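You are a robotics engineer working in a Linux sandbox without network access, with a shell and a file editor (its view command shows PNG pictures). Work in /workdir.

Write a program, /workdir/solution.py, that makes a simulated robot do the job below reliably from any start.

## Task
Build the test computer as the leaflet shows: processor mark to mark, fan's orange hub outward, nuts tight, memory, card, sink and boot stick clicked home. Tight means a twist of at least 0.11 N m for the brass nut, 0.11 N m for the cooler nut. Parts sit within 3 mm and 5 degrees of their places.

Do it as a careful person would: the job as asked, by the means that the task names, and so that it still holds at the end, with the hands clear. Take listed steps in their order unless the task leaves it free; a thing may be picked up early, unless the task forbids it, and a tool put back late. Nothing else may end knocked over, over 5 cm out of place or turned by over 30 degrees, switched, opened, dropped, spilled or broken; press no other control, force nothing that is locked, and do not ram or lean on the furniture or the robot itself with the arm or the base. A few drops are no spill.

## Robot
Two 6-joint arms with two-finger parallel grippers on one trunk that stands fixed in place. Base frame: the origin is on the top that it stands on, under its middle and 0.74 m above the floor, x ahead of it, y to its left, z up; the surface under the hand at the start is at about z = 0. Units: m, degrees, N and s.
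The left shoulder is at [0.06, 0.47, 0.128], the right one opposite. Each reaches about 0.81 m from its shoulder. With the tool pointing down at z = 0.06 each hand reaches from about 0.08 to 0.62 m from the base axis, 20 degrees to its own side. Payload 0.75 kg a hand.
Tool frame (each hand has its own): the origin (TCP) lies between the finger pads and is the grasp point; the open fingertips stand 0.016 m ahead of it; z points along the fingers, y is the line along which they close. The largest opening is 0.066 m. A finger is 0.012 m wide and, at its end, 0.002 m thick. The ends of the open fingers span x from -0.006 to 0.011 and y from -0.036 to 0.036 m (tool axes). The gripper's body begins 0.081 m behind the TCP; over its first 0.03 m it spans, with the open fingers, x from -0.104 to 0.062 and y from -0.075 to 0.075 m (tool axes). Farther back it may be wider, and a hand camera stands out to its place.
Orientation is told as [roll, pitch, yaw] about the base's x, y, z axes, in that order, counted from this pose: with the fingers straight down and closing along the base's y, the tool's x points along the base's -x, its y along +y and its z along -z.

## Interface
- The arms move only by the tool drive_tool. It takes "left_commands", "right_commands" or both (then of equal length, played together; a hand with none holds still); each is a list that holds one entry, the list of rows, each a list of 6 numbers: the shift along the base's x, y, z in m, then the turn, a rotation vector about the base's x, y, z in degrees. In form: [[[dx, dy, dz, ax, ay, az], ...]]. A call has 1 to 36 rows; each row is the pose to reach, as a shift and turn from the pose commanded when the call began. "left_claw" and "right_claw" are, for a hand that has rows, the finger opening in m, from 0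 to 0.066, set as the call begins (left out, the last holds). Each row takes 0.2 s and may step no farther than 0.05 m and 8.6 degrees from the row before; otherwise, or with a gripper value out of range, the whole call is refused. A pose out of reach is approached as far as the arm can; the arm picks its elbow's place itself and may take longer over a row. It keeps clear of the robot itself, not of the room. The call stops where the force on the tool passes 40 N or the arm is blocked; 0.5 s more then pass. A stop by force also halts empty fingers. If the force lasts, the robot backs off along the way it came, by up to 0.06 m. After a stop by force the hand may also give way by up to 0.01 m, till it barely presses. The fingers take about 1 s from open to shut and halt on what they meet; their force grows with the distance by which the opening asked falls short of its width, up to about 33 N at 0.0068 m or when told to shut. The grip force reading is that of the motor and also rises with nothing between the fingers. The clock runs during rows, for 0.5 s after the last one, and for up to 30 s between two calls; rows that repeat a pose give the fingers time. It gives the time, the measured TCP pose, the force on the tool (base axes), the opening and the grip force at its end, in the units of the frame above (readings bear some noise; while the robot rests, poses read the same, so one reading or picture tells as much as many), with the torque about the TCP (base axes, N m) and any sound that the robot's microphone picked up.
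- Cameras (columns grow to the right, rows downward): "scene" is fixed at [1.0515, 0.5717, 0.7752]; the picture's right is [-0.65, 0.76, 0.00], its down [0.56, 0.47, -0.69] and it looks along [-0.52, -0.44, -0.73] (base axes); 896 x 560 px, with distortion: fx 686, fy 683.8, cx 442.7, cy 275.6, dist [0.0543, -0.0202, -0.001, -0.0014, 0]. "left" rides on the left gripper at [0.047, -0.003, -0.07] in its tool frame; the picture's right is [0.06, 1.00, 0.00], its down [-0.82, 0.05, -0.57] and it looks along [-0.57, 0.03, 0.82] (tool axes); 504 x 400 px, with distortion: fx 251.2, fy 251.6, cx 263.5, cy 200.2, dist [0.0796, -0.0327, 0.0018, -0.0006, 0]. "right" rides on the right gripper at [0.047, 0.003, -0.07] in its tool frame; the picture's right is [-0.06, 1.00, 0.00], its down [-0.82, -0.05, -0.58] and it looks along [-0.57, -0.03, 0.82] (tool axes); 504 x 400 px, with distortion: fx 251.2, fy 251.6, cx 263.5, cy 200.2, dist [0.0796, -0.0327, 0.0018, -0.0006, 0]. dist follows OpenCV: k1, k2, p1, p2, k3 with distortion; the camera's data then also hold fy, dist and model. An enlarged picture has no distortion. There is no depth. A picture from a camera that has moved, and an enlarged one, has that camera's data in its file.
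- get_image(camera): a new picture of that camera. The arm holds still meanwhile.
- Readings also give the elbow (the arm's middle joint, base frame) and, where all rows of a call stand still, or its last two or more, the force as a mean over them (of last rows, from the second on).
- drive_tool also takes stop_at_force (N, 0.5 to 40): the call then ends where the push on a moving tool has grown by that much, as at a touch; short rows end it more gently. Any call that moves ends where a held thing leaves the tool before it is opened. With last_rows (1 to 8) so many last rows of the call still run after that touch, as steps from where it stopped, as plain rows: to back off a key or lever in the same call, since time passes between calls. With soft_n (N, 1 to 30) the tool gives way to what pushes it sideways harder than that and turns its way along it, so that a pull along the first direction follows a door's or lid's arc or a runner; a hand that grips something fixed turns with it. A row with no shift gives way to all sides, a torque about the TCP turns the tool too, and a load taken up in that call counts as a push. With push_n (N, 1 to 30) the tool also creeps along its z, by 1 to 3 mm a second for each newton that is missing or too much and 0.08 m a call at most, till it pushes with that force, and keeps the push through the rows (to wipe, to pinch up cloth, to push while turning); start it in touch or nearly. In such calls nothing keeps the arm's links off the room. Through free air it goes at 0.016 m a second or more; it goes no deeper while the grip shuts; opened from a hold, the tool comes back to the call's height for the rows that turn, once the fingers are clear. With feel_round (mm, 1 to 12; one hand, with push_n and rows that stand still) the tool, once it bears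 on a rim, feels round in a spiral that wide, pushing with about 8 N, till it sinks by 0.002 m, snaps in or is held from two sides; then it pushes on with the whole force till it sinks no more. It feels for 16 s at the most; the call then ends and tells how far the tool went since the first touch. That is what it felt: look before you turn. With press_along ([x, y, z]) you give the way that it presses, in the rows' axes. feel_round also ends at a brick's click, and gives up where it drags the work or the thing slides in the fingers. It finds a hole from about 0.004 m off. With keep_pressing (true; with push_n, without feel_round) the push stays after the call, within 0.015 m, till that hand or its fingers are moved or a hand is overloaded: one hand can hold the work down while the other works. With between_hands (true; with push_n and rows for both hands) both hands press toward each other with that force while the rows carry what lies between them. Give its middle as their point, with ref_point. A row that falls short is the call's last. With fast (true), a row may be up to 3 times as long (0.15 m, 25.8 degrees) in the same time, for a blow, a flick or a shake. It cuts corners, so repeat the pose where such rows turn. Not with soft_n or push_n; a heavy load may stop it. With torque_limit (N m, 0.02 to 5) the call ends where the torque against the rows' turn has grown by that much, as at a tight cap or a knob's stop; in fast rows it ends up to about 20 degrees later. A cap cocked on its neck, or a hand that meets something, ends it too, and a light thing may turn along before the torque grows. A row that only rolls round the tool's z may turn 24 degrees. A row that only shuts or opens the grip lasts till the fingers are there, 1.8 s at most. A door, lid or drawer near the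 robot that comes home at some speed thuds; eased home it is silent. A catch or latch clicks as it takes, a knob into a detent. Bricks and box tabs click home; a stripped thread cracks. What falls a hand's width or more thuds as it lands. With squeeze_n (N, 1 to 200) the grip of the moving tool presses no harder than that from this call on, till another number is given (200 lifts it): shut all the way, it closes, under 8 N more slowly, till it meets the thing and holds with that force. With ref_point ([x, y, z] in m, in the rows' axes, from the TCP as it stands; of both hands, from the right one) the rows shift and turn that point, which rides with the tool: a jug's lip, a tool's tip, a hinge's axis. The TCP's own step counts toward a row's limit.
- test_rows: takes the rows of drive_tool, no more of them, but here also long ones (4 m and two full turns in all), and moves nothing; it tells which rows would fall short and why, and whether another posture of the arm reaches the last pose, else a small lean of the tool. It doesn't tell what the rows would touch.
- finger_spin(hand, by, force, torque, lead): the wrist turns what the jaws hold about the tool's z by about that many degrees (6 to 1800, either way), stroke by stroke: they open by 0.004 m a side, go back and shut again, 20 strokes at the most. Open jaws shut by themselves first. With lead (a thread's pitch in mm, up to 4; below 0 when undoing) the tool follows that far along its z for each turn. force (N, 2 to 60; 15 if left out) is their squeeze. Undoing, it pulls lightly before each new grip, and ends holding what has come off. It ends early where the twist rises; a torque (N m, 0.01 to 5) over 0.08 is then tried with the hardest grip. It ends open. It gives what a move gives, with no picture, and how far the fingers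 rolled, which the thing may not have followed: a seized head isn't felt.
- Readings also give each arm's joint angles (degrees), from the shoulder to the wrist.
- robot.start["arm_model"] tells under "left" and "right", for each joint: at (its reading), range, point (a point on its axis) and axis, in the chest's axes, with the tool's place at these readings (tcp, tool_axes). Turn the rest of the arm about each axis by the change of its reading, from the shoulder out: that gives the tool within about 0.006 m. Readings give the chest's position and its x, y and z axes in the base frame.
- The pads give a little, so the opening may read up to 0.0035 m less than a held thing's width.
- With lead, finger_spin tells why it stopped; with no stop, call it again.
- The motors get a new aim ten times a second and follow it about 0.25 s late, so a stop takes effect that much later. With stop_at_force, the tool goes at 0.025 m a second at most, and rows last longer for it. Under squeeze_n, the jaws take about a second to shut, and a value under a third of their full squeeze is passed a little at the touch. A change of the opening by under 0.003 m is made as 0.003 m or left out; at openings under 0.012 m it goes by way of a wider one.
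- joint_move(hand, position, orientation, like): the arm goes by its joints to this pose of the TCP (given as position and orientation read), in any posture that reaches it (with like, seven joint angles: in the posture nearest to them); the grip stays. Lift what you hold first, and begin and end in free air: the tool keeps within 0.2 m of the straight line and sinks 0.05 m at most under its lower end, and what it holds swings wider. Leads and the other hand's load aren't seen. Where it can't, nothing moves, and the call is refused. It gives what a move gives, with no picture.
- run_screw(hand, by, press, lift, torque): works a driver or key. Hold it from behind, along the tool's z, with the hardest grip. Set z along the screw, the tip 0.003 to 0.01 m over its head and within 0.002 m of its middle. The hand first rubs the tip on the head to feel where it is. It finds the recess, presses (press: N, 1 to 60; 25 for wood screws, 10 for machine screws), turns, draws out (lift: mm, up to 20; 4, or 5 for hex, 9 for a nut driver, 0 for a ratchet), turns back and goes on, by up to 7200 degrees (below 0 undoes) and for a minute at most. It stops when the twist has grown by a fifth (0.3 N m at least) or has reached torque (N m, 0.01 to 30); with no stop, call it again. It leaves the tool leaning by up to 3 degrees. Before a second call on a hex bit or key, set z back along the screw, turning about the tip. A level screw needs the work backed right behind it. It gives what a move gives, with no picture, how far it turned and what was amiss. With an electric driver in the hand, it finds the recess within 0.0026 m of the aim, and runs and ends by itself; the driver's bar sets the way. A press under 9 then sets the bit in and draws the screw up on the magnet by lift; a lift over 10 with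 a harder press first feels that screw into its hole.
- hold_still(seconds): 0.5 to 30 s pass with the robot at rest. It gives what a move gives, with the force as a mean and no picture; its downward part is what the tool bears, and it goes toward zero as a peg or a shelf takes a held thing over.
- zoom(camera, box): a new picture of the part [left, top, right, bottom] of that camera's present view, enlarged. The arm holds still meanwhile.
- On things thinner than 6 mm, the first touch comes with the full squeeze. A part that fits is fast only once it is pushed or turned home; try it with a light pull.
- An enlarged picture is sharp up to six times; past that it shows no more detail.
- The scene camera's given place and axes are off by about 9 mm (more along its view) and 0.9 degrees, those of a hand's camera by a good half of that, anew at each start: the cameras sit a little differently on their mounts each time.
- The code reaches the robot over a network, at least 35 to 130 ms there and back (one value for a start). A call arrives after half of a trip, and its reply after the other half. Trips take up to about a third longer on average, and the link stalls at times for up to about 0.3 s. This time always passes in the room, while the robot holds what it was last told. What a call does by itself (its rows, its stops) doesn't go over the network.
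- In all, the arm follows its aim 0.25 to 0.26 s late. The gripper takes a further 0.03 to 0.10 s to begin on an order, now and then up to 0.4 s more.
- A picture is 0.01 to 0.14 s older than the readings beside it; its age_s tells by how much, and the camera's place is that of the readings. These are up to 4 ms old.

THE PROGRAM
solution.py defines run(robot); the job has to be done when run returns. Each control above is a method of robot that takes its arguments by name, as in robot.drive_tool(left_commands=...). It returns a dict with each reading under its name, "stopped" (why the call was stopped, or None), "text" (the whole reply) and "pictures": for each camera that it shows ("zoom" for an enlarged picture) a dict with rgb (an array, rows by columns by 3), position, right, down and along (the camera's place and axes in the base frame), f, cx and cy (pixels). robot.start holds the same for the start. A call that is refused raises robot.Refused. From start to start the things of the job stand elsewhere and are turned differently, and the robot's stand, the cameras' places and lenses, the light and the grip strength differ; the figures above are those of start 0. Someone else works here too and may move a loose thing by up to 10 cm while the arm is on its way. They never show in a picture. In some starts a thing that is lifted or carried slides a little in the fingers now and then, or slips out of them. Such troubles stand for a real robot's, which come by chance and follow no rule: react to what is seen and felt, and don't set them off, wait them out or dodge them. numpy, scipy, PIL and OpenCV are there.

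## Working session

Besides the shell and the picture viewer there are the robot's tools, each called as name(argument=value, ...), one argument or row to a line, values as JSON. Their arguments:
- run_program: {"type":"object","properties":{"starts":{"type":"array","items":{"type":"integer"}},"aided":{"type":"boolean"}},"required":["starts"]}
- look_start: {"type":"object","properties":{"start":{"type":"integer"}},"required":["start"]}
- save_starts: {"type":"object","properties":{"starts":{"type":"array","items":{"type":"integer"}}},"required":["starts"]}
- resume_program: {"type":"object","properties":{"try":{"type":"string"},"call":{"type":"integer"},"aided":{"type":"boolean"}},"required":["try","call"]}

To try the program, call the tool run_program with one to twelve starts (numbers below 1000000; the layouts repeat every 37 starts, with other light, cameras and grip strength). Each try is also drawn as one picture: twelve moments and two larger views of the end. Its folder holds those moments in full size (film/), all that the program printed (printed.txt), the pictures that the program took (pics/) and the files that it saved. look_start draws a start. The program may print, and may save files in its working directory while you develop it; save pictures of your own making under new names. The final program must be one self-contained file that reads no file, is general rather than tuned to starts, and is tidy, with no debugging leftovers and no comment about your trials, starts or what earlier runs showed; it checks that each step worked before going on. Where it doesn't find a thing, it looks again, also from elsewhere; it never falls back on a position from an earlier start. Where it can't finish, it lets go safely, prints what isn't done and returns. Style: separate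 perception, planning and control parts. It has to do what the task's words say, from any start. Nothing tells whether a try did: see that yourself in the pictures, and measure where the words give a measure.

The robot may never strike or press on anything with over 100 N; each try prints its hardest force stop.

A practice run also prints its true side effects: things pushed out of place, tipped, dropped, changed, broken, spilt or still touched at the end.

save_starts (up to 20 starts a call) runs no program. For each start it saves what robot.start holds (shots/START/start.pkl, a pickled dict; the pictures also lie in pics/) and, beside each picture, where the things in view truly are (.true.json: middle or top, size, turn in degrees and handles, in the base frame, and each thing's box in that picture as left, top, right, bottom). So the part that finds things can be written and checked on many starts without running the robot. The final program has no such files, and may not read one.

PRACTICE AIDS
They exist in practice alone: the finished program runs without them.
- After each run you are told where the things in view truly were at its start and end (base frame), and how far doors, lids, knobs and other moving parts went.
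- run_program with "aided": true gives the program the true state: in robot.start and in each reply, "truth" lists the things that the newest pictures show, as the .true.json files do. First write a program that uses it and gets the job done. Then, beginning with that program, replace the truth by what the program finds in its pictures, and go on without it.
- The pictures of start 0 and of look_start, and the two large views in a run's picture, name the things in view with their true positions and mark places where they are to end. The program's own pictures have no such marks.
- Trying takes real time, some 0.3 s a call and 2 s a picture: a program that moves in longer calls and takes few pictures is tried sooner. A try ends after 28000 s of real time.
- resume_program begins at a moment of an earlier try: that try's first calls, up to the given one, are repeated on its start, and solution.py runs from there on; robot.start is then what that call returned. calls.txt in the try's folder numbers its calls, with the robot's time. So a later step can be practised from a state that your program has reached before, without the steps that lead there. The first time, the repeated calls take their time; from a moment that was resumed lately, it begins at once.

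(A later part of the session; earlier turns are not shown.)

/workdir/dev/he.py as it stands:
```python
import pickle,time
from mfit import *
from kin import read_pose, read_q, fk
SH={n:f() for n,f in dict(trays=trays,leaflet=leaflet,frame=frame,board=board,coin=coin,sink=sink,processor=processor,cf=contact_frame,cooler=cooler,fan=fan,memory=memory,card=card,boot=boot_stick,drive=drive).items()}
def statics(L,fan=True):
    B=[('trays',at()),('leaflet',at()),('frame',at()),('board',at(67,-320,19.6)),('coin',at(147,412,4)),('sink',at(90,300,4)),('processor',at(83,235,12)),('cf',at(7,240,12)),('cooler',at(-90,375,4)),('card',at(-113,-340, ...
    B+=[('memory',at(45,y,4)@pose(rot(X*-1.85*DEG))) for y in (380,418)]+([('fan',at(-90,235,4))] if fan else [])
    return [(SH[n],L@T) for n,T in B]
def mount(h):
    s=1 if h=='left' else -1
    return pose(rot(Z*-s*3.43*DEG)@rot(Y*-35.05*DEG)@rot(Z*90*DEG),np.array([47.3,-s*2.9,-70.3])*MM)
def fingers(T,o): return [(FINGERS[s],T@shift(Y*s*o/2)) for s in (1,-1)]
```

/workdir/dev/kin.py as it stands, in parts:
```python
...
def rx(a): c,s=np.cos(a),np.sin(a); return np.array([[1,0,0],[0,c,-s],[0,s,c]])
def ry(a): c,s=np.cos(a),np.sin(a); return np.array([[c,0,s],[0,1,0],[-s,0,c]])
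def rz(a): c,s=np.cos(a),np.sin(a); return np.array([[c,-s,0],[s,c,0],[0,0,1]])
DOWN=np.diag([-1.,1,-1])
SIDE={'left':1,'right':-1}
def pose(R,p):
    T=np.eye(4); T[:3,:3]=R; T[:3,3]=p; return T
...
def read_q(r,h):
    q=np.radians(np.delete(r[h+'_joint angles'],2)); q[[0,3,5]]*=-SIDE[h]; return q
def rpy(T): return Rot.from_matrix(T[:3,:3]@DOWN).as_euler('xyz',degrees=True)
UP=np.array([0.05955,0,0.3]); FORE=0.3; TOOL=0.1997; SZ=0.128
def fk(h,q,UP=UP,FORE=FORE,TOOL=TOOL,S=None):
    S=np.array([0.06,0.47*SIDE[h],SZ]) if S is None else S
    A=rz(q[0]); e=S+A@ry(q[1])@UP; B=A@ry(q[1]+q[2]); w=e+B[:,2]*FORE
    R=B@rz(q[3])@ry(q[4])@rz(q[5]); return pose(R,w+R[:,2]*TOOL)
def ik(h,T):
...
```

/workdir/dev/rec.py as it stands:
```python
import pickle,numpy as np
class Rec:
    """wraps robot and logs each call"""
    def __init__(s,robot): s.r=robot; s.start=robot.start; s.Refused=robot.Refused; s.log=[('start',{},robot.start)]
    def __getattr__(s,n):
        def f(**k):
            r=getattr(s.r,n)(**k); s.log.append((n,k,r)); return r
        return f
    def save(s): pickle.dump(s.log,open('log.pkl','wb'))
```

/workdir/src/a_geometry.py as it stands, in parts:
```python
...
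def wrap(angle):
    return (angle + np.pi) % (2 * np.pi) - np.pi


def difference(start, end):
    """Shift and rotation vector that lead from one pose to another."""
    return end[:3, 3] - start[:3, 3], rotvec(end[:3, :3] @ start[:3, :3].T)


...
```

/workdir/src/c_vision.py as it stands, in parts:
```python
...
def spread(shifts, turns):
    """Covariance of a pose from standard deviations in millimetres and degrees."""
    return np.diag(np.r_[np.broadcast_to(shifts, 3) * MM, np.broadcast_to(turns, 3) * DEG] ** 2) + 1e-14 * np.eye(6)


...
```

```bash
cd /workdir; cat > /tmp/b.py <<'E'
from he import *
from kin import ik,UP
from scipy.optimize import least_squares
out=pickle.load(open('/workdir/data/he.pkl','rb'))
def jac(h,q):
    T=fk(h,q); return np.array([np.concatenate(difference(T,fk(h,q+1e-5*e)))/1e-5 for e in np.eye(6)]).T
def grav(h,q):
    # rough gravity torques
    S=np.array([.06,.47*(1 if h=='left' else -1),.128]); T=fk(h,q)
    def U(q):
        return 0.8*fk(h,q,UP*.7,0,0)[2,3]+0.32*fk(h,q,UP,.1,0)[2,3]+.41*fk(h,q,UP,.25,0)[2,3]+.115*fk(h,q,UP,.3,.046)[2,3]+.6*fk(h,q,UP,.3,.11)[2,3]
    return np.array([(U(q+1e-5*e)-U(q))/1e-5 for e in np.eye(6)])*9.81
def model(h,q,x,g):
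    return pose(rot(x[9:12]*DEG),x[6:9]*MM)@fk(h,q+x[:6]*DEG-g*x[18:24]*DEG)@pose(rot(x[15:18]*DEG),x[12:15]*MM)
for src in ('told','read','q'):
  for name,sig in (('dq+xyz',[3]*6+[3,3,.01,.01,.01,.1]+[1,1,1,.3,.3,.3]+[.001]*6),('+grav',[3]*6+[3,3,.01,.01,.01,.1]+[1,1,1,.3,.3,.3]+[.001,.3,.3,1,1,.001])):
    R=[]
    for key,O in out.items():
        h=key[1]; Q=[o['q'] if src=='q' else ik(h,o[src]) for o in O]; Gs=[grav(h,q) for q in Q]
        Ws=[np.linalg.cholesky(np.linalg.inv(np.linalg.inv(o['info'])*4+spread(.3,.07))).T for o in O]
        err=lambda x:[np.concatenate(difference(model(h,q,x,g),o['true'])) for q,g,o in zip(Q,Gs,O)]
        s=least_squares(lambda x:np.r_[np.concatenate([W@e for W,e in zip(Ws,err(x))]),x/np.array(sig)],np.zeros(24))
        E=np.array(err(s.x))/np.r_[[MM]*3,[DEG]*3]; R.append(E)
        if src=='told': print(key,s.x[:6],s.x[6:9],s.x[12:18],s.x[19:23],E.std(0))
    print(src,name,np.concatenate(R).std(0))
print(np.sqrt(np.diag(np.linalg.inv(O[0]['info'])))/np.r_[[MM]*3,[DEG]*3])
E
./py /tmp/b.py
```

```text
(0, 'right') [-0.63  0.   -0.01  2.08  0.08  0.37] [ 0.47 -2.5  -0.  ] [ 0.71  0.33 -0.13 -0.14 -0.29  0.  ] [ 0.  0. -0.  0.] [0.6  0.64 0.69 0.18 0.18 0.12]
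(0, 'left') [ 0.94 -0.13  0.06 -3.25 -0.02  1.17] [-0.16  3.3  -0.  ] [ 0.43 -0.05 -0.09 -0.06 -0.27  0.01] [-0. -0. -0. -0.] [1.36 0.79 1.29 0.19 0.36 0.17]
(4, 'right') [-0.91 -0.32  0.46  3.16 -0.83 -1.3 ] [ 0.31 -3.19 -0.  ] [ 0.5   0.3   0.06 -0.27 -0.17 -0.01] [-0. -0. -0.  0.] [0.64 0.56 0.77 0.16 0.18 0.06]
(4, 'left') [ 0.    0.04  0.4  -0.02 -0.86  2.99] [-0.07 -0.4   0.  ] [ 0.04  0.05 -0.96  0.03 -0.13  0.03] [ 0. -0. -0. -0.] [0.72 0.87 1.37 0.29 0.22 0.12]
(7, 'right') [-1.36  0.19 -0.57  4.59 -0.61 -0.52] [-4.36 -4.02 -0.  ] [-0.59  0.1  -0.6  -0.24 -0.18 -0.01] [-0. -0.  0.  0.] [1.72 1.09 0.92 0.32 0.42 0.1 ]
(7, 'left') [-0.25  0.13 -0.17  0.61  0.57  3.91] [ 0.34  0.55 -0.  ] [ 0.15  0.19  0.35  0.09 -0.15  0.04] [-0.  0.  0.  0.] [0.62 0.3  0.54 0.1  0.16 0.08]
(16, 'right') [ 1.    0.22  0.01 -3.16 -0.79  1.41] [-1.33  2.26 -0.  ] [ 0.01  0.48 -0.5  -0.07 -0.04  0.01] [ 0.  0. -0.  0.] [0.86 1.1  0.63 0.13 0.27 0.1 ]
(16, 'left') [ 0.03  0.13 -0.16 -0.01  1.28  0.33] [ 3.66 -0.49 -0.  ] [ 0.6   0.01  0.03  0.13 -0.3   0.  ] [ 0.  0.  0. -0.] [0.8  0.54 0.62 0.13 0.19 0.09]
told dq+xyz [1.01 0.79 0.92 0.2  0.27 0.11]
(0, 'right') [-0.66 -0.05  0.61  2.08  0.08  0.35] [ 0.48 -2.2  -0.  ] [ 0.77  0.38  0.27 -0.14 -0.3   0.  ] [ 0.   -0.18  0.08  0.42] [0.61 0.65 0.67 0.18 0.18 0.11]
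(0, 'left') [ 0.93 -0.03  0.31 -3.24 -0.04  1.17] [-0.18  3.31 -0.  ] [ 0.46 -0.02 -0.3  -0.05 -0.27  0.01] [-0.01 -0.07 -0.08 -0.09] [1.37 0.79 1.3  0.19 0.36 0.17]
(4, 'right') [-0.93  0.06  1.03  3.16 -0.79 -1.32] [-0.15 -3.13 -0.  ] [ 0.68  0.37 -0.25 -0.26 -0.18 -0.01] [-0.03 -0.22 -0.15  0.27] [0.62 0.6  0.72 0.16 0.17 0.06]
(4, 'left') [ 0.   -0.56  0.44 -0.04 -1.    2.98] [ 0.86 -0.71  0.  ] [ 0.1  -0.1  -1.04  0.01 -0.14  0.03] [ 0.06  0.1  -0.16 -0.24] [0.76 0.91 1.31 0.29 0.22 0.11]
(7, 'right') [-1.39  0.39  0.56  4.58 -0.56 -0.53] [-4.54 -3.95 -0.  ] [-0.64  0.21 -0.18 -0.24 -0.22 -0.01] [-0.03 -0.36  0.33  0.62] [1.75 1.09 0.77 0.32 0.42 0.1 ]
(7, 'left') [-0.24  0.39 -0.46  0.61  0.62  3.92] [-0.04  0.63 -0.  ] [ 0.12  0.21  0.23  0.1  -0.14  0.04] [-0.02  0.04 -0.03 -0.06] [0.61 0.29 0.55 0.1  0.16 0.08]
(16, 'right') [ 1.01 -0.15  0.21 -3.15 -0.85  1.42] [-0.86  2.4  -0.  ] [-0.01  0.41 -0.04 -0.08 -0.01  0.01] [ 0.03 -0.    0.07  0.17] [0.86 1.08 0.64 0.13 0.27 0.1 ]
(16, 'left') [ 0.05  0.09 -0.98 -0.02  1.3   0.35] [ 3.55 -0.5  -0.  ] [ 0.5  -0.09 -0.03  0.13 -0.3   0.  ] [ 0.01  0.24  0.08 -0.37] [0.78 0.52 0.57 0.13 0.19 0.09]
told +grav [1.01 0.79 0.88 0.2  0.27 0.11]
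read dq+xyz [1.01 0.82 0.95 0.2  0.27 0.11]
read +grav [1.01 0.8  0.91 0.19 0.26 0.11]
q dq+xyz [1.04 0.79 1.02 0.2  0.27 0.12]
q +grav [1.05 0.78 0.99 0.2  0.26 0.12]
[0.39 0.24 0.15 0.06 0.11 0.05]
```

```bash
cd /workdir
cat > /tmp/b.py <<'E'
from he import *
from kin import ik,UP,DOWN
def jac(h,q):
    T=fk(h,q); return np.array([np.concatenate(difference(T,fk(h,q+1e-5*e)))/1e-5 for e in np.eye(6)]).T
def grav(h,q):
    def U(q):
        return 0.8*fk(h,q,UP*.7,0,0)[2,3]+0.32*fk(h,q,UP,.1,0)[2,3]+.41*fk(h,q,UP,.25,0)[2,3]+.115*fk(h,q,UP,.3,.046)[2,3]+.6*fk(h,q,UP,.3,.11)[2,3]
    return np.array([(U(q+1e-5*e)-U(q))/1e-5 for e in np.eye(6)])*9.81
for st in (0,4,7,16):
  L=pickle.load(open(f'/workdir/runs/007_start{st}/log.pkl','rb'))
  for h in ('left','right'):
    rows=[]; last=L[0][2]
    for n,k,r in L:
        if n=='joint_move' and k['hand']==h:
            T=pose(Rotation.from_euler('xyz',k['orientation'],degrees=True).as_matrix()@DOWN,k['position']); qc=ik(h,T); q=read_q(r,h)
            if np.abs(wrap(qc-q)).max()<.2:
                tau=jac(h,q).T@np.r_[r[h+'_force'],r[h+'_torque']]
                rows.append((wrap(qc-q)/DEG,grav(h,q),np.sign(q-read_q(last,h))*(np.abs(q-read_q(last,h))>.03),tau))
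        if 'left_position' in r: last=r
    e,g,s,tau=map(np.array,zip(*rows)); print(st,h,len(e))
    for j in range(6):
        m=s[:,j]!=0
        A=np.c_[g[:,j],s[:,j],np.ones(len(e))][m]; c=np.linalg.lstsq(A,e[m,j],rcond=1e-4)[0]
        B=np.c_[e[:,j],g[:,j],np.ones(len(e))]; d=np.linalg.lstsq(B,tau[:,j],rcond=1e-4)[0]
        if st in(0,7): print('  ',j,'sag/Nm,band,const',c,'res %.2f'%(e[m,j]-A@c).std(),'| tau/deg,/g,c',d,'res %.2f'%(tau[:,j]-B@d).std(),'g %.1f'%np.abs(g[:,j]).mean())
E
./py /tmp/b.py; cat runs/005_start4/solution.py | head -50
```

```text
0 left 24
   0 sag/Nm,band,const [0.   0.11 0.  ] res 0.16 | tau/deg,/g,c [-0.94  0.   -0.01] res 0.44 g 0.0
   1 sag/Nm,band,const [0.19 0.75 0.16] res 0.13 | tau/deg,/g,c [ 0.51 -0.15  0.11] res 0.51 g 6.4
   2 sag/Nm,band,const [0.61 0.5  1.55] res 0.21 | tau/deg,/g,c [-3.99  0.89  0.8 ] res 0.80 g 3.4
   3 sag/Nm,band,const [ 0.88  0.16 -0.01] res 0.13 | tau/deg,/g,c [ 0.13  0.25 -0.04] res 0.15 g 0.1
   4 sag/Nm,band,const [-0.06  0.17 -0.04] res 0.18 | tau/deg,/g,c [ 2.84 -5.07  0.22] res 1.51 g 0.1
   5 sag/Nm,band,const [ 0.    0.29 -0.04] res 0.14 | tau/deg,/g,c [-0.14  0.   -0.01] res 0.04 g 0.0
0 right 25
   0 sag/Nm,band,const [0.   0.21 0.03] res 0.23 | tau/deg,/g,c [-0.36  0.    0.12] res 0.38 g 0.0
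   1 sag/Nm,band,const [0.22 0.76 0.42] res 0.21 | tau/deg,/g,c [ 1.1  -0.07  1.2 ] res 0.55 g 6.6
   2 sag/Nm,band,const [-0.42  0.58 -2.05] res 0.35 | tau/deg,/g,c [-3.46  0.86  1.18] res 1.30 g 3.5
   3 sag/Nm,band,const [0.98 0.22 0.05] res 0.14 | tau/deg,/g,c [ 0.07  0.47 -0.02] res 0.11 g 0.1
   4 sag/Nm,band,const [ 0.47  0.27 -0.07] res 0.27 | tau/deg,/g,c [0.83 1.75 0.34] res 2.00 g 0.1
   5 sag/Nm,band,const [0.   0.44 0.04] res 0.22 | tau/deg,/g,c [-0.14  0.   -0.  ] res 0.04 g 0.0
4 left 24
4 right 29
7 left 24
   0 sag/Nm,band,const [0.   0.16 0.02] res 0.17 | tau/deg,/g,c [-0.31  0.    0.02] res 0.39 g 0.0
   1 sag/Nm,band,const [0.19 0.74 0.19] res 0.14 | tau/deg,/g,c [ 0.89 -0.03  1.16] res 0.52 g 6.4
   2 sag/Nm,band,const [0.78 0.6  2.14] res 0.25 | tau/deg,/g,c [-3.59  2.22  5.96] res 1.13 g 3.4
   3 sag/Nm,band,const [ 1.16  0.15 -0.03] res 0.14 | tau/deg,/g,c [ 0.02  0.28 -0.02] res 0.13 g 0.1
   4 sag/Nm,band,const [ 0.53  0.08 -0.01] res 0.21 | tau/deg,/g,c [0.66 0.57 0.64] res 1.79 g 0.1
   5 sag/Nm,band,const [ 0.    0.35 -0.05] res 0.17 | tau/deg,/g,c [-0.17  0.   -0.02] res 0.04 g 0.0
7 right 29
   0 sag/Nm,band,const [0.   0.17 0.06] res 0.17 | tau/deg,/g,c [-0.2   0.   -0.08] res 0.35 g 0.0
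   1 sag/Nm,band,const [0.24 0.78 0.54] res 0.13 | tau/deg,/g,c [ 0.97 -0.01  1.46] res 0.75 g 6.6
   2 sag/Nm,band,const [-0.43  0.54 -2.07] res 0.15 | tau/deg,/g,c [-4.42 -1.24 -6.76] res 1.10 g 3.5
   3 sag/Nm,band,const [ 1.66  0.04 -0.01] res 0.16 | tau/deg,/g,c [-0.19  0.86 -0.02] res 0.12 g 0.1
   4 sag/Nm,band,const [1.58 0.05 0.05] res 0.12 | tau/deg,/g,c [ 2.25 -0.93 -0.04] res 1.82 g 0.1
   5 sag/Nm,band,const [0.   0.28 0.02] res 0.17 | tau/deg,/g,c [-0.15  0.    0.01] res 0.04 g 0.0
16 left 24
16 right 29
import numpy as np, os, sys, time, pickle
from scipy.spatial.transform import Rotation as Rot
def run(robot):
    log=[]
    t0=time.time(); print('begin',t0)
    def keep(tag,r):
        log.append((tag,{k:v for k,v in r.items() if k not in('pictures','truth')},time.time()-t0))
    keep('start',robot.start)
    r=robot.drive_tool(left_commands=[[[0,0,0.03*i,0,0,0] for i in range(1,5)]],right_commands=[[[0,0,0.03*i,0,0,0] for i in range(1,5)]]); keep('up',r)
    for h,p in (('left',[0.5,0.25,0.25]),('right',[0.5,-0.25,0.25])):
        r=robot.joint_move(hand=h,position=p,orientation=[0,0,0]); keep(('jm',h,p),r)
    print(r['text'])
    def step(d,n=1):
        rows=[[float(x)*i/n for x in d] for i in range(1,n+1)]
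        r=robot.drive_tool(left_commands=[rows],right_commands=[rows]); keep(('step',d),r)
    for ax,s in ((0,0.004),(1,0.004),(2,0.004),(5,1.0)):
        for sg,n in ((1,4),(-1,7),(1,3)):
            for i in range(n):
                d=[0]*6; d[ax]=sg*s; step(d)
    keep('hold',robot.hold_still(seconds=3))
    pickle.dump(log,open('log.pkl','wb'))
    print('end',time.time())
```

```bash
cd /workdir; cat > /tmp/b.py <<'E'
from he import *
from kin import ik,UP,DOWN
np.set_printoptions(precision=2,suppress=True,linewidth=200)
def jac(h,q):
    T=fk(h,q); return np.array([np.concatenate(difference(T,fk(h,q+1e-5*e)))/1e-5 for e in np.eye(6)]).T
L=pickle.load(open('/workdir/runs/005_start4/log.pkl','rb')); h='right'
for tag,r,_ in L:
    if tag[0]=='jm' and tag[1]==h: T=pose(DOWN,tag[2])
    elif tag[0]=='step': T=pose(rot(np.array(tag[1][3:])*DEG)@T[:3,:3],T[:3,3]+tag[1][:3])
    else: continue
    qc=ik(h,T); q=read_q(r,h); W=np.r_[r[h+'_force'],r[h+'_torque']]
    if tag[0]=='step' and tag[1][5]: continue
    print((T[:3,3]/MM).round(0),'q',(q/DEG).round(1),'e',(wrap(qc-q)/DEG).round(1),'tau',(jac(h,q).T@W).round(1),'W',W[:3])
E
./py /tmp/b.py
```

```text
[ 500. -250.  250.] q [ 26.4  32.5  39.6  -0.1 109.7  27. ] e [ 0.2 -0.8 -0.3  0.1 -0.7 -0.4] tau [-0.2  1.5  3.  -0.1  2.5  0. ] W [-10.9  -5.7  -5.7]
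[ 504. -250.  250.] q [ 26.4  33.8  37.3  -0.1 110.4  26.7] e [-0.  -0.7 -0.5  0.1 -0.3 -0.3] tau [0.  1.5 3.1 0.  2.6 0.1] W [-12.4  -5.9  -6.3]
[ 508. -250.  250.] q [ 26.4  35.2  35.   -0.1 111.4  26.5] e [-0.2 -0.6 -0.9  0.1 -0.2 -0.3] tau [0.2 1.4 2.9 0.  2.6 0.1] W [-12.5  -5.6  -6. ]
[ 512. -250.  250.] q [ 26.2  36.8  32.3  -0.1 112.6  26.2] e [-0.2 -0.5 -1.3  0.1  0.  -0.2] tau [0.4 1.6 2.7 0.1 2.3 0.1] W [-11.4  -4.6  -6. ]
[ 516. -250.  250.] q [ 26.   38.7  28.8  -0.1 114.2  26. ] e [-0.2 -0.3 -1.4  0.1  0.1 -0.2] tau [0.4 1.5 2.7 0.1 2.6 0.1] W [-12.4  -5.   -6. ]
[ 512. -250.  250.] q [ 26.   38.5  31.2  -0.1 112.8  26. ] e [-0.  -2.2 -0.2  0.1 -0.2 -0. ] tau [-0.  -1.5 -3.1  0.  -2.9 -0. ] W [13.8  6.6  6.3]
[ 508. -250.  250.] q [ 26.   37.   33.6  -0.1 111.8  26. ] e [ 0.2 -2.4  0.5  0.1 -0.6  0.2] tau [-0.6 -1.2 -3.1 -0.2 -3.  -0.1] W [14.7  5.8  5.8]
[ 504. -250.  250.] q [ 26.1  35.6  36.1  -0.1 110.7  26.2] e [ 0.3 -2.5  0.7  0.1 -0.6  0.2] tau [ 0.  -0.9 -3.1  0.  -3.1 -0. ] W [14.3  7.   5.2]
[ 500. -250.  250.] q [ 26.3  34.2  38.6  -0.1 109.6  26.3] e [ 0.3 -2.5  0.7  0.1 -0.6  0.3] tau [ 0.4 -0.5 -2.8  0.1 -3.  -0.1] W [13.5  7.3  4.2]
[ 496. -250.  250.] q [ 26.5  32.9  40.7  -0.1 108.7  26.5] e [ 0.3 -2.5  0.8  0.1 -0.6  0.3] tau [-0.1 -1.7 -3.4 -0.  -2.7 -0.1] W [12.9  6.1  6.7]
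[ 492. -250.  250.] q [ 26.8  31.6  43.   -0.1 107.9  26.8] e [ 0.2 -2.4  0.6  0.1 -0.7  0.2] tau [ 0.1 -1.  -3.   0.  -2.6 -0. ] W [12.4  6.4  5.2]
[ 488. -250.  250.] q [ 27.1  30.1  45.1  -0.1 107.   27.1] e [ 0.1 -2.1  0.5  0.1 -0.6  0.1] tau [-0.1 -1.2 -3.2 -0.1 -2.6 -0. ] W [12.2  5.9  5.6]
[ 492. -250.  250.] q [ 27.1  30.1  44.3  -0.1 107.5  27.1] e [-0.1 -0.9 -0.7  0.1 -0.3 -0.1] tau [0.6 0.9 1.8 0.2 1.4 0. ] W [-7.  -2.1 -3.5]
[ 496. -250.  250.] q [ 27.   30.9  42.5  -0.1 108.2  27. ] e [-0.2 -0.5 -1.   0.1 -0.1 -0.2] tau [0.2 0.8 2.6 0.1 2.4 0. ] W [-11.3  -5.1  -4.6]
[ 500. -250.  250.] q [ 26.8  32.1  40.5  -0.1 109.   26.8] e [-0.2 -0.4 -1.2  0.1  0.  -0.2] tau [0.3 1.6 3.1 0.1 2.5 0.1] W [-11.7  -5.   -6.2]
[ 500. -246.  250.] q [ 26.8  32.9  39.1  -0.1 109.6  26.8] e [ 0.2 -0.5 -1.   0.1 -0.1  0.2] tau [-0.3  1.5  3.1 -0.1  2.6 -0.1] W [-11.7  -6.7  -6.2]
[ 500. -242.  250.] q [ 27.2  33.6  37.9  -0.1 110.2  27.2] e [ 0.2 -0.5 -1.1  0.1 -0.1  0.2] tau [ 0.2  1.5  3.   0.1  2.5 -0.1] W [-11.6  -5.6  -6.2]
[ 500. -238.  250.] q [ 27.6  34.5  36.1  -0.1 110.9  27.6] e [ 0.2 -0.6 -0.7  0.1 -0.2  0.2] tau [-0.3  1.7  3.  -0.2  2.4 -0. ] W [-10.6  -6.3  -6.4]
[ 500. -234.  250.] q [ 28.   35.3  34.8  -0.1 111.5  28. ] e [ 0.2 -0.6 -0.8  0.1 -0.2  0.2] tau [-0.2  1.4  2.9 -0.1  2.5 -0.1] W [-11.6  -6.9  -6.2]
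[ 500. -238.  250.] q [ 28.   35.3  34.9  -0.1 111.3  28. ] e [-0.2 -1.4  0.5  0.1 -0.6 -0.2] tau [ 0.3 -1.4 -1.9  0.1 -1.3  0. ] W [5.8 3.8 4.5]
[ 500. -242.  250.] q [ 27.7  35.3  36.1  -0.1 110.8  27.7] e [-0.3 -2.2  0.7  0.1 -0.7 -0.3] tau [ 0.1 -1.3 -2.8  0.  -2.5  0.1] W [11.3  6.4  5.4]
[ 500. -246.  250.] q [ 27.2  34.7  37.8  -0.1 110.   27.3] e [-0.2 -2.3  0.3  0.1 -0.5 -0.3] tau [ 0.3 -0.8 -3.   0.1 -3.   0.1] W [13.5  7.8  4.9]
[ 500. -250.  250.] q [ 26.8  34.2  38.4  -0.1 109.7  26.8] e [-0.2 -2.5  0.9  0.1 -0.7 -0.2] tau [-0.1 -1.  -3.  -0.  -2.8  0.1] W [13.2  6.7  5.3]
[ 500. -254.  250.] q [ 26.4  33.6  39.5  -0.1 109.3  26.4] e [-0.3 -2.6  0.9  0.1 -0.8 -0.3] tau [-0.2 -0.6 -2.8 -0.  -2.8  0.1] W [13.1  6.3  4.5]
[ 500. -258.  250.] q [ 26.   32.8  40.7  -0.1 108.8  26.1] e [-0.3 -2.4  0.8  0.1 -0.7 -0.4] tau [ 0.4 -1.  -3.2  0.1 -2.9  0.1] W [13.4  7.5  5.6]
[ 500. -262.  250.] q [ 25.5  32.   42.2   0.  108.1  25.6] e [-0.2 -2.2  0.3  0.  -0.4 -0.3] tau [ 0.6 -0.8 -3.1  0.2 -2.9  0. ] W [13.2  7.7  5.1]
[ 500. -258.  250.] q [ 25.5  32.   42.2   0.  108.3  25.6] e [ 0.2 -1.6 -0.7  0.  -0.2  0.1] tau [ 0.1  1.4  1.3  0.   0.5 -0.1] W [-2.7 -1.1 -3.6]
[ 500. -254.  250.] q [ 25.9  32.   41.1  -0.1 108.8  25.9] e [ 0.2 -1.  -0.7  0.1 -0.3  0.2] tau [ 0.2  1.5  2.5  0.   1.8 -0.1] W [-8.5 -3.9 -5.2]
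[ 500. -250.  250.] q [ 26.3  32.5  39.6  -0.1 109.5  26.3] e [ 0.3 -0.8 -0.3  0.1 -0.5  0.3] tau [-0.3  1.3  2.8 -0.1  2.4 -0.1] W [-10.8  -6.1  -5.6]
[ 500. -250.  254.] q [ 26.3  32.9  38.3  -0.1 110.4  26.4] e [ 0.3 -0.6 -0.8  0.1 -0.2  0.2] tau [ 0.2  1.6  3.1  0.1  2.5 -0.1] W [-11.6  -5.6  -6.4]
[ 500. -250.  258.] q [ 26.3  33.9  35.5  -0.1 112.1  26.4] e [ 0.3 -1.   0.1  0.1 -0.6  0.2] tau [-0.1  1.4  3.  -0.   2.6 -0. ] W [-12.1  -6.2  -6.4]
[ 500. -250.  262.] q [ 26.3  34.6  33.5  -0.1 113.5  26.4] e [ 0.3 -1.   0.   0.1 -0.6  0.2] tau [-0.1  1.   2.6 -0.   2.5 -0. ] W [-11.7  -6.   -5.6]
[ 500. -250.  266.] q [ 26.3  35.2  31.7  -0.1 114.7  26.4] e [ 0.3 -0.8 -0.5  0.1 -0.3  0.2] tau [-0.4  1.3  2.6 -0.1  2.4 -0. ] W [-10.8  -6.3  -6.1]
[ 500. -250.  262.] q [ 26.3  35.2  32.2  -0.1 113.9  26.4] e [ 0.3 -1.6  1.3  0.1 -1.   0.2] tau [ 0.2 -0.9 -1.3  0.1 -1.  -0. ] W [4.5 2.7 3.3]
[ 500. -250.  258.] q [ 26.3  35.2  34.9  -0.1 112.2  26.4] e [ 0.3 -2.3  0.7  0.1 -0.7  0.2] tau [-0.2 -1.3 -2.9 -0.1 -2.7 -0. ] W [12.8  5.7  6. ]
[ 500. -250.  254.] q [ 26.3  34.6  36.9  -0.1 110.9  26.4] e [ 0.3 -2.3  0.6  0.1 -0.7  0.2] tau [ 0.  -0.6 -2.9  0.  -3.  -0.1] W [14.1  6.8  4.9]
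[ 500. -250.  250.] q [ 26.4  34.   38.8   0.  109.6  26.4] e [ 0.2 -2.3  0.5  0.  -0.6  0.2] tau [ 0.1 -1.2 -3.2  0.  -2.9 -0.1] W [13.3  6.7  5.7]
[ 500. -250.  246.] q [ 26.4  33.4  40.8   0.  108.2  26.4] e [ 0.2 -2.2  0.1  0.  -0.3  0.2] tau [-0.5 -1.1 -3.1 -0.2 -2.7 -0. ] W [13.4  5.4  5.3]
[ 500. -250.  242.] q [ 26.4  32.7  42.7   0.  107.   26.4] e [ 0.2 -1.9 -0.2  0.  -0.3  0.2] tau [ 0.1 -0.4 -2.8  0.1 -2.8 -0. ] W [13.2  6.7  3.9]
[ 500. -250.  238.] q [ 26.4  32.6  43.5   0.  106.2  26.4] e [ 0.2 -2.2  0.5  0.  -0.5  0.2] tau [-0.1 -1.  -3.1 -0.  -2.7 -0. ] W [12.9  6.2  4.9]
[ 500. -250.  242.] q [ 26.4  32.5  43.6   0.  106.8  26.4] e [ 0.2 -1.7 -1.1  0.  -0.1  0.2] tau [-0.4  1.6  1.2 -0.2  0.3 -0. ] W [-1.2 -1.6 -3.7]
[ 500. -250.  246.] q [ 26.4  32.5  42.2   0.  107.8  26.4] e [ 0.2 -1.3 -1.3  0.   0.1  0.2] tau [-0.7  1.3  1.6 -0.3  0.9 -0. ] W [-3.8 -3.5 -3.8]
[ 500. -250.  250.] q [ 26.4  32.5  39.9   0.  109.4  26.4] e [ 0.2 -0.8 -0.6  0.  -0.4  0.2] tau [-0.4  1.3  2.5 -0.1  2.  -0.1] W [-9.  -5.5 -5.2]
```

```bash
cd /workdir; cat > solution.py <<'E'
import numpy as np, os, sys, time, pickle
sys.path.insert(0,'/workdir/dev')
from kin import *
from rec import Rec
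def tool(p,yaw,lean,side=0): return pose(rz(np.radians(yaw))@rx(np.radians(side))@ry(-np.radians(lean))@DOWN,p)
def run(robot):
    robot=Rec(robot)
    try: go(robot)
    finally: robot.save()
def go(robot):
    fy=[t for t in robot.start['truth'] if t['name']=='test frame'][0]['centre'][1]
    r=robot.drive_tool(left_commands=[[[0,0,0.04*i,0,0,0] for i in range(1,4)]],right_commands=[[[0,0,0.04*i,0,0,0] for i in range(1,4)]],left_claw=0,right_claw=0)
    C={}
    def jm(h,T): C[h]=T; r=robot.joint_move(hand=h,position=list(T[:3,3]),orientation=list(rpy(T))); r['C']=dict(C)
    def to(Ts,n=1,hold=0,**k):
        a={}
        for h,T in Ts.items():
            d=np.r_[T[:3,3]-C[h][:3,3],Rot.from_matrix(T[:3,:3]@C[h][:3,:3].T).as_rotvec(degrees=True)]
            a[h+'_commands']=[[list(d*min(i,n)/n) for i in range(1,n+1+hold)]]; C[h]=T
        r=robot.drive_tool(**a,**k); r['C']=dict(C); return r
    if fy>0:
        for P in ((.33,.5,.25,0,0,0),(.5,.3,.2,10,25,10)):
            for h,s in SIDE.items(): jm(h,tool([P[0],s*P[1],P[2]],P[3],P[4],P[5]))
            Q={h:ik(h,C[h]) for h in SIDE}
            for i,sg in enumerate([1]*5+[-1]*9+[1]*6):
                Q['left']=Q['left']+np.radians(.25*sg)*np.array([1,1,-1,1,1,1]); Q['right']=Q['right']+np.radians(.6*sg)*np.array([1,1,1,1,1,1])
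                to({h:fk(h,Q[h]) for h in SIDE})
                if i in(4,13,15): r=robot.hold_still(seconds=1.5); r['C']=dict(C)
    else:
        for lean,side in ((0,0),(30,0),(0,20)):
            T={'left':tool([.45,fy+.53,.012],0,lean,side),'right':tool([.36,fy-.52,.012],0,lean,side)}
            up=lambda z:{h:pose(None or np.eye(3),[0,0,z])@T[h] for h in T}
            for h in SIDE: jm(h,up(.25)[h])
            to(up(.025),8)
            for z in (.015,.005,-.002,-.008,-.014,-.02,-.026,-.014,0,.02):
                r=to(up(z),1,1)
                if r['stopped']: print(r['stopped']); break
            to(up(.03))
            if lean==0 and side==0:
                r=to(up(-.02),5,stop_at_force=6); print(r['text'][:300]); r=robot.drive_tool(left_commands=[[[0,0,.03,0,0,0]]],right_commands=[[[0,0,.03,0,0,0]]])
            robot.drive_tool(left_commands=[[[0,0,0.04*i,0,0,0] for i in range(1,5)]],right_commands=[[[0,0,0.04*i,0,0,0] for i in range(1,5)]])
E
```

```text
(no output)
```

run_program(
  starts=[0,7],
  aided=true,
)

```text
start 0: the program ran to its end; ended at 54 s after 51 calls; force stops 0; side effects: none; picture: runs/008_start0/film.png
truly, at the start (base frame, m): test frame middle [0.5, 0.04, 0.074], turned 90.0 degrees; main board middle [0.567, -0.28, 0.035], turned 90.0 degrees; coin cell middle [0.647, 0.452, 0.014], turned 90.0 degrees; test processor middle [0.583, 0.275, 0.014], turned 90.0 degrees; contact frame middle [0.507, 0.28, 0.015], turned 90.0 degrees; tower cooler middle [0.41, 0.415, 0.058], turned 90.0 degrees; cooler fan middle [0.282, 0.313, 0.04], turned -158.0 degrees; slim drive middle [0.51, 0.34, 0.054], turned 90.0 degrees; slim drive middle [0.51, 0.38, 0.054], turned 90.0 degrees; brass nut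 middle [0.645, 0.262, 0.011], turned 90.0 degrees; brass nut middle [0.645, 0.299, 0.011], turned 90.0 degrees; chipset sink middle [0.59, 0.34, 0.013], turned 90.0 degrees; cooler nut middle [0.645, 0.373, 0.011], turned 90.0 degrees; cooler nut middle [0.645, 0.41, 0.011], turned 90.0 degrees; memory stick middle [0.545, 0.421, 0.024], turned 90.0 degrees; memory stick middle [0.545, 0.459, 0.024], turned 90.0 degrees
truly, at the end (base frame, m): test frame middle [0.5, 0.04, 0.074], turned 90.0 degrees; main board middle [0.567, -0.28, 0.035], turned 90.0 degrees; coin cell middle [0.647, 0.452, 0.014], turned 90.0 degrees; test processor middle [0.583, 0.275, 0.014], turned 90.0 degrees; contact frame middle [0.507, 0.28, 0.015], turned 90.0 degrees; tower cooler middle [0.41, 0.415, 0.058], turned 90.0 degrees; cooler fan middle [0.282, 0.313, 0.04], turned -158.0 degrees; slim drive middle [0.51, 0.34, 0.054], turned 90.0 degrees; slim drive middle [0.51, 0.38, 0.054], turned 90.0 degrees; brass nut middle [0.645, 0.262, 0.011], turned 90.0 degrees; brass nut middle [0.645, 0.299, 0.011], turned 90.0 degrees; chipset sink middle [0.59, 0.34, 0.013], turned 90.0 degrees; cooler nut middle [0.645, 0.373, 0.011], turned 90.0 degrees; cooler nut middle [0.645, 0.41, 0.011], turned 90.0 degrees; memory stick middle [0.545, 0.421, 0.024], turned 90.0 degrees; memory stick middle [0.545, 0.459, 0.024], turned 90.0 degrees

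start 7: the program ran to its end; ended at 40 s after 30 calls; force stops 3, the hardest at 50 N; side effects: none; picture: runs/008_start7/film.png
truly, at the start (base frame, m): test frame middle [0.5, -0.01, 0.074], turned 90.0 degrees; main board middle [0.567, -0.33, 0.035], turned 90.0 degrees; coin cell middle [0.647, 0.402, 0.014], turned 90.0 degrees; test processor middle [0.583, 0.225, 0.014], turned 90.0 degrees; contact frame middle [0.507, 0.23, 0.015], turned 90.0 degrees; tower cooler middle [0.41, 0.365, 0.058], turned 90.0 degrees; cooler fan middle [0.41, 0.225, 0.044], turned 90.0 degrees; slim drive middle [0.51, 0.29, 0.054], turned 90.0 degrees; slim drive middle [0.51, 0.33, 0.054], turned 90.0 degrees; brass nut middle [0.645, 0.212, 0.011], turned 90.0 degrees; brass nut middle [0.685, 0.315, 0.007], turned -140.0 degrees; chipset sink middle [0.59, 0.29, 0.013], turned 90.0 degrees; cooler nut middle [0.632, 0.293, 0.011], turned -9.0 degrees; cooler nut middle [0.634, 0.34, 0.011], turned -105.0 degrees; memory stick middle [0.545, 0.371, 0.024], turned 90.0 degrees; memory stick middle [0.545, 0.409, 0.024], turned 90.0 degrees
truly, at the end (base frame, m): test frame middle [0.5, -0.01, 0.074], turned 90.0 degrees; main board middle [0.567, -0.33, 0.035], turned 90.0 degrees; coin cell middle [0.647, 0.402, 0.014], turned 90.0 degrees; test processor middle [0.583, 0.225, 0.014], turned 90.0 degrees; contact frame middle [0.507, 0.23, 0.015], turned 90.0 degrees; tower cooler middle [0.41, 0.365, 0.058], turned 90.0 degrees; cooler fan middle [0.41, 0.225, 0.044], turned 90.0 degrees; slim drive middle [0.51, 0.29, 0.054], turned 90.0 degrees; slim drive middle [0.51, 0.33, 0.054], turned 90.0 degrees; brass nut middle [0.645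, 0.212, 0.011], turned 90.0 degrees; brass nut middle [0.685, 0.315, 0.007], turned -140.0 degrees; chipset sink middle [0.59, 0.29, 0.013], turned 90.0 degrees; cooler nut middle [0.632, 0.293, 0.011], turned -9.0 degrees; cooler nut middle [0.634, 0.34, 0.011], turned -105.0 degrees; memory stick middle [0.545, 0.371, 0.024], turned 90.0 degrees; memory stick middle [0.545, 0.409, 0.024], turned 90.0 degrees
stopped in row 2 (right hand): the force on the tool passed its limit at 46 N (the readings are from after the stop); the commanded pose is now the measured one
t: 14.6
left_position: [0.454, 0.5191, 0.0162]
left_orientation: [0.1, -0.9, -0.1]
left_force: [1.2, -0.8, -0.4]
left_torque: [-0.01, -0.13, 0.01]
left_opening: 0.0
left_grip_force: 24.3
left_joint angles: [-7.1, 18.6, 0.0, 107.6, 0.0, 52.9, -7.3]
left_elbow: [0.2109, 0.4891, 0.393]
right_position: 
stopped in row 2 (left hand): the force on the tool passed its limit at 50 N (the readings are from after the stop); the commanded pose is now the measured one
stopped in row 2 (right hand): the force on the tool passed its limit at 45 N (the readings are from after the stop); the commanded pose is now the measured one
```

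```bash
cd /workdir; cat > /tmp/b.py <<'E'
from he import *
from kin import ik,UP,DOWN
np.set_printoptions(precision=2,suppress=True,linewidth=200)
L=pickle.load(open('/workdir/runs/008_start0/log.pkl','rb'))
rows=[(n,r) for n,k,r in L if 'C' in r and len(r['C'])==2]
for n,r in rows[:24]+rows[26:49:2]:
    s=n[:2]
    for h in ('left','right'):
        qc=ik(h,r['C'][h]); q=read_q(r,h); s+=' '+' '.join('%5.1f'%x for x in wrap(qc-q)/DEG)+' F'+' '.join('%3.0f'%x for x in r[h+'_force'])+' |'
    print(s)
print(read_q(rows[0][1],'left')/DEG,read_q(rows[-1][1],'right')/DEG)
E
./py /tmp/b.py;  cat > /tmp/c.py <<'E'
from he import *
from kin import ik,UP,DOWN
L=pickle.load(open('/workdir/runs/008_start7/log.pkl','rb'))
for n,k,r in L[2:]:
    s=n[:2]
    for h in ('left','right'):
        q=read_q(r,h)
        if 'C' in r and h in r['C']: qc=ik(h,r['C'][h]); s+=' %4.0f '%(r['C'][h][2,3]/MM)+' '.join('%5.1f'%x for x in wrap(qc-q)/DEG)
        s+=' p'+' '.join('%4.1f'%(x/MM) for x in r[h+'_position'])+' F'+' '.join('%3.0f'%x for x in r[h+'_force'])+' |'
    print(s,(r['stopped'] or '')[:10])
E
./py /tmp/c.py
```

```text
jo   0.3  -0.8  -0.3  -0.1  -0.0   0.1 F  5   1   3 |  -0.5  -0.9  -0.1   0.1  -0.0  -0.3 F  6   0   4 |
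dr   0.2  -0.5  -0.6   0.1   0.2  -0.1 F  3  -0   1 |   0.2  -0.3  -0.0   0.1   0.2   0.4 F  2  -0   2 |
dr   0.2  -0.3  -0.8   0.2   0.1  -0.2 F -2  -2  -2 |   0.5   0.0  -0.0   0.1   0.1   0.8 F  1   0   3 |
dr   0.4  -0.0  -1.1   0.0   0.2   0.1 F -5  -1  -2 |   0.3  -0.3   0.1   0.4   0.1   0.5 F  2  -2   3 |
dr   0.2  -0.3  -0.8   0.0  -0.1   0.2 F -5  -2  -3 |   0.3  -0.1  -0.2   0.2   0.3   0.4 F  1  -1   2 |
dr   0.3  -0.0  -1.1   0.3   0.1   0.2 F -3  -2  -2 |   0.5  -0.2  -0.0   0.1   0.2   0.6 F  1  -0   2 |
ho   0.1  -0.0  -1.0   0.3   0.1   0.1 F -4  -2  -1 |   0.5  -0.3  -0.1   0.0   0.2   0.6 F  1  -1   2 |
dr  -0.2  -0.3  -0.7   0.0  -0.1  -0.2 F -4  -0  -3 |  -0.2  -0.9  -0.7  -0.2  -0.1  -0.0 F  1   1  -0 |
dr  -0.4  -0.5  -0.5  -0.0  -0.2  -0.3 F  1   1   1 |  -0.1  -1.0  -1.1  -0.2  -0.2  -0.0 F -1   1  -3 |
dr  -0.2  -0.8  -0.2  -0.3  -0.4  -0.1 F  2   2   0 |  -0.1  -0.9  -1.3  -0.2  -0.0   0.1 F  0   1  -4 |
dr  -0.2  -1.0   0.0  -0.4  -0.4   0.1 F  5   2   2 |  -0.3  -1.0  -1.1   0.0  -0.1  -0.1 F -0   0  -4 |
dr  -0.1  -1.0  -0.0  -0.3  -0.1  -0.2 F  5   1   3 |  -0.5  -1.0  -1.0   0.1  -0.3  -0.2 F -1   0  -4 |
dr  -0.3  -1.0   0.0  -0.3  -0.2  -0.4 F  6   2   3 |  -0.1  -1.0  -1.1  -0.2  -0.2  -0.3 F -0   1  -4 |
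dr  -0.4  -1.0  -0.2  -0.4  -0.1  -0.3 F  5   2   2 |  -0.4  -0.9  -1.2  -0.1  -0.2  -0.5 F  0   0  -4 |
dr  -0.3  -0.8  -0.3  -0.1  -0.1  -0.2 F  6   0   2 |  -0.3  -0.8  -1.2  -0.2  -0.1  -0.2 F  0   2  -3 |
dr  -0.2  -1.1  -0.0  -0.4  -0.2   0.0 F  5   2   3 |  -0.3  -1.0  -1.1   0.0  -0.4  -0.1 F -0   1  -3 |
ho  -0.2  -1.1  -0.1  -0.4  -0.2   0.0 F  5   2   2 |  -0.3  -1.0  -1.0   0.0  -0.2  -0.1 F -0   1  -2 |
dr   0.2  -0.8  -0.4  -0.1   0.0   0.3 F  4  -0   1 |   0.3  -0.3  -0.4   0.4  -0.0   0.4 F -0  -0  -0 |
dr   0.3  -0.6  -0.6   0.0   0.3   0.3 F  1  -1  -1 |   0.4  -0.1   0.1   0.2  -0.1   0.4 F -0  -2   3 |
ho   0.2  -0.5  -0.6   0.0   0.3   0.3 F  1  -1  -1 |   0.4  -0.2  -0.0   0.2  -0.1   0.4 F  0  -1   3 |
dr   0.1  -0.2  -0.9   0.1   0.0   0.1 F -2  -2  -2 |   0.4  -0.2  -0.0   0.2  -0.0   0.3 F  1  -2   3 |
dr   0.3  -0.2  -1.0  -0.1   0.1   0.2 F -5  -1  -4 |   0.4  -0.2   0.1   0.3  -0.1   0.1 F  1  -1   4 |
dr   0.2  -0.0  -1.1   0.1   0.3   0.1 F -5  -1  -4 |   0.4  -0.1  -0.0   0.4   0.1   0.5 F  1  -1   3 |
dr   0.3  -0.2  -0.9   0.2  -0.0   0.0 F -4  -2  -4 |   0.4  -0.2   0.1   0.3   0.2   0.4 F  1  -0   4 |
dr   0.2  -0.4  -1.0   0.2   0.0   0.0 F -6   4  -2 |   0.3  -0.3  -0.7   0.2   0.1   0.5 F -2  -1   1 |
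dr   0.2  -0.3  -1.0   0.6  -0.1   0.1 F -6   3  -2 |   0.2  -0.5   0.0   0.1  -0.1   0.1 F  1  -1   2 |
dr   0.2  -0.1  -1.3   0.5   0.2   0.0 F -6   2  -3 |   0.2  -0.4   0.0   0.2   0.0   0.2 F  1   0   2 |
dr  -0.1  -0.4  -0.9   0.2  -0.0  -0.3 F -4   3  -1 |  -0.4  -1.1  -0.7  -0.1  -0.5  -0.4 F -1  -0  -2 |
dr  -0.3  -0.9  -0.3  -0.3  -0.2  -0.0 F  1   0   0 |  -0.5  -1.6  -1.0  -0.1  -0.3  -0.3 F -0   0  -4 |
dr  -0.3  -1.4  -0.0   0.0  -0.3  -0.3 F  6  -2   1 |  -0.4  -1.8  -0.9  -0.2  -0.5   0.0 F  0   1  -3 |
dr  -0.4  -1.6  -0.4   0.0   0.2  -0.2 F  6  -4   1 |  -0.4  -1.7  -1.0  -0.2  -0.4  -0.1 F -0  -0  -3 |
dr  -0.2  -1.7  -0.2  -0.1  -0.1  -0.3 F  7  -4   1 |  -0.5  -1.6  -1.2   0.1  -0.2  -0.7 F  0   1  -3 |
dr   0.1  -1.3  -0.5   0.3   0.0   0.0 F  4  -2  -0 |   0.1  -1.0  -0.5   0.1  -0.3   0.0 F  2   1   0 |
ho   0.3  -1.1  -0.7   0.3   0.2   0.3 F  1  -2  -1 |   0.2  -0.4  -0.1   0.4  -0.3  -0.1 F -1  -0   3 |
dr   0.3  -0.6  -0.8   0.4  -0.1   0.2 F -5   3  -2 |   0.2  -0.3  -0.3   0.2   0.0   0.2 F  1  -1   2 |
dr   0.3  -0.4  -1.0   0.3   0.2   0.1 F -6   4  -3 |   0.2  -0.3  -0.1   0.3  -0.1   0.0 F  1   0   3 |
[  6.  -15.7 103.5   0.1  93.3   6.2] [19.9  6.6 94.4  7.1 56.8 10. ]
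jo  262   0.1  -1.5  -0.2   0.1   0.0   0.0 p452.8 519.4 251.4 F 10   0   3 | p336.5 -101.3 314.3 F  2   3   3 | 
jo  262   0.1  -1.4  -0.3   0.1   0.0  -0.1 p452.5 519.3 251.3 F  7   0   2 |  262  -0.4  -1.3   0.1   0.1  -0.3  -0.2 p362.6 -528.6 256.1 F  6  -1   3 | 
dr   37   0.1  -0.5   0.2   0.1  -0.3  -0.1 p449.6 518.5 34.8 F  1   1   2 |   37  -0.3   0.1   0.2   0.1  -0.6  -0.1 p359.6 -528.8 38.2 F  2  -0   3 | 
dr   27   0.1  -0.6   0.3   0.1  -0.2  -0.1 p450.5 518.7 24.2 F  1   1   2 |   27  -0.2  -0.1   0.1   0.1  -0.4  -0.1 p360.0 -528.9 26.8 F  1  -1   4 | 
dr   17   0.2  -0.3   0.3   0.1  -0.5  -0.1 p450.2 518.7 16.0 F  1   0   6 |   17  -0.2  -0.1   0.1   0.1  -0.3  -0.1 p359.8 -528.9 16.9 F  1   0   2 | 
dr   10   0.2   0.6   0.5   0.1  -1.3  -0.1 p450.1 518.7 15.9 F -2  -1  18 |   10  -0.2   0.9   0.3   0.1  -1.4  -0.1 p359.3 -528.8 16.2 F -5   1  26 | 
dr    4   0.2   1.5   0.5   0.1  -2.0  -0.1 p450.0 518.7 16.0 F  0   1   3 |    4  -0.4   1.9   0.6   0.0  -2.7  -0.1 p359.4 -527.5 16.6 F  1   1   0 | stopped in
dr   42   0.2  -0.1   0.6   0.0  -1.8   0.0 p447.7 518.8 44.1 F -1   0  -2 |   42  -0.4   0.5   0.2   0.0  -1.9  -0.1 p356.7 -526.9 46.4 F -0   0  -3 | 
dr   -8   0.2   2.7   1.4   0.0  -3.2   0.0 p454.0 519.1 16.2 F  1  -1  -0 |   -8  -0.4   3.6   1.4   0.0  -4.4  -0.1 p362.9 -528.4 16.2 F -0   0   2 | stopped in
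dr p450.0 519.1 39.2 F -1   1  -4 | p360.3 -527.9 38.5 F -1   0  -4 | 
dr p456.3 520.1 199.4 F -0  -1  -4 | p362.9 -527.5 198.2 F -0   2  -4 | 
jo  262   0.3  -1.3   0.2  -0.2  -0.6   0.2 p451.7 519.0 252.9 F  7   1   3 |   -8  -0.5  18.0  23.6   0.0 -42.0  -0.1 p363.0 -527.5 199.8 F  0   1  -4 | 
jo  262   0.2  -1.1  -0.1  -0.1  -0.2   0.1 p451.5 518.9 253.0 F  6   0   3 |  262  -0.4  -1.1   0.2   0.6  -0.7  -0.2 p361.3 -529.4 257.0 F  5   1   4 | 
dr   37   0.1  -0.5   0.0  -0.2  -0.0   0.5 p449.5 519.7 33.6 F  2   0   3 |   37  -0.1   0.2  -0.2  -0.8  -0.3   1.0 p358.3 -527.8 36.5 F  2   0   3 | 
dr   27   0.1  -0.4   0.0  -0.1  -0.1   0.4 p449.2 519.1 24.3 F  1  -1   4 |   27  -0.1  -0.0  -0.2  -1.3  -0.2   1.5 p358.7 -527.8 25.9 F  2   0   3 | 
dr   17  -0.0   0.5  -0.0   0.1  -0.7  -0.1 p448.8 519.1 19.3 F-10   0  19 |   17   0.0  -0.0  -0.1  -1.3  -0.4   1.4 p359.4 -528.1 16.6 F -0  -0   4 | 
dr   10  -0.3   1.8  -0.1  -0.9  -1.4   0.7 p448.9 520.4 19.7 F  1   1   1 |   10   0.1   1.7  -0.1   3.3  -1.2  -2.8 p359.4 -527.9 16.5 F -2   1   1 | stopped in
dr   42  -0.3   0.9  -0.5   0.3  -1.3  -0.4 p444.9 519.4 43.8 F -1  -1  -4 |   42   0.1   0.8  -0.8  -1.9  -0.7   2.1 p355.3 -525.9 42.1 F  0   1  -4 | 
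dr p448.0 519.9 200.9 F  0   1  -4 | p360.9 -527.5 198.8 F  0   0  -4 | 
jo  262  -0.3  -0.3  -1.2   0.4   0.2  -0.4 p447.9 520.9 253.3 F -7   0  -4 |   42   0.1  16.9  20.7  19.1 -36.5 -21.6 p361.0 -527.5 200.1 F -1   1  -5 | 
jo  262  -0.3  -0.3  -1.1   0.3   0.1  -0.3 p447.8 520.9 253.6 F -6   0  -3 |  262  -0.4  -0.1  -1.2   0.4   0.2   0.3 p357.5 -528.5 254.9 F -5   2  -4 | 
dr   37  -0.2  -0.1  -0.1   0.4  -0.2  -0.4 p448.5 520.4 35.4 F  0   0   3 |   37  -0.3  -0.0   0.1   0.4  -0.4  -0.5 p359.0 -529.6 37.3 F  2  -0   2 | 
dr   27  -0.2  -0.3  -0.1   0.4   0.0  -0.4 p448.9 520.2 24.5 F  1   0   2 |   27  -0.2  -0.2   0.1   0.4  -0.2  -0.5 p359.7 -529.7 26.3 F  2  -0   3 | 
dr   17  -0.2  -0.3   0.0   0.3  -0.1  -0.3 p448.8 520.4 15.5 F -0   0   4 |   17  -0.2  -0.3   0.3   0.3  -0.2  -0.3 p360.0 -529.7 15.7 F  1  -0   2 | 
dr   10   0.0   0.6   0.3   0.3  -1.2  -0.4 p448.7 520.1 15.1 F -6  -2  18 |   10  -0.1   0.4   0.3   0.4  -1.0  -0.5 p359.4 -530.0 13.2 F -5  -1  16 | 
dr    4   0.2   1.2   0.4   0.2  -2.0  -0.6 p448.7 519.9 14.6 F -9  -3  27 |    4   0.2   1.2   0.5   0.3  -1.9  -0.6 p359.3 -530.2 12.9 F -8  -1  30 | 
dr   -2   0.4   2.1   0.4   0.1  -2.8  -0.6 p448.7 519.9 14.9 F -1  -0   4 |   -2   0.5   2.1   0.5  -0.1  -3.0  -0.4 p359.2 -529.8 13.2 F -1   0   4 | stopped in
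dr   42   0.3   0.8   0.6   0.0  -2.9  -0.3 p445.9 519.9 51.3 F -1  -1  -3 |   42   0.5   1.2   0.2  -0.3  -2.6   0.0 p355.6 -528.3 51.5 F -1  -0  -3 | 
dr p452.7 520.0 208.3 F -0  -0  -4 | p360.2 -530.5 210.3 F -0  -0  -4 | 
```

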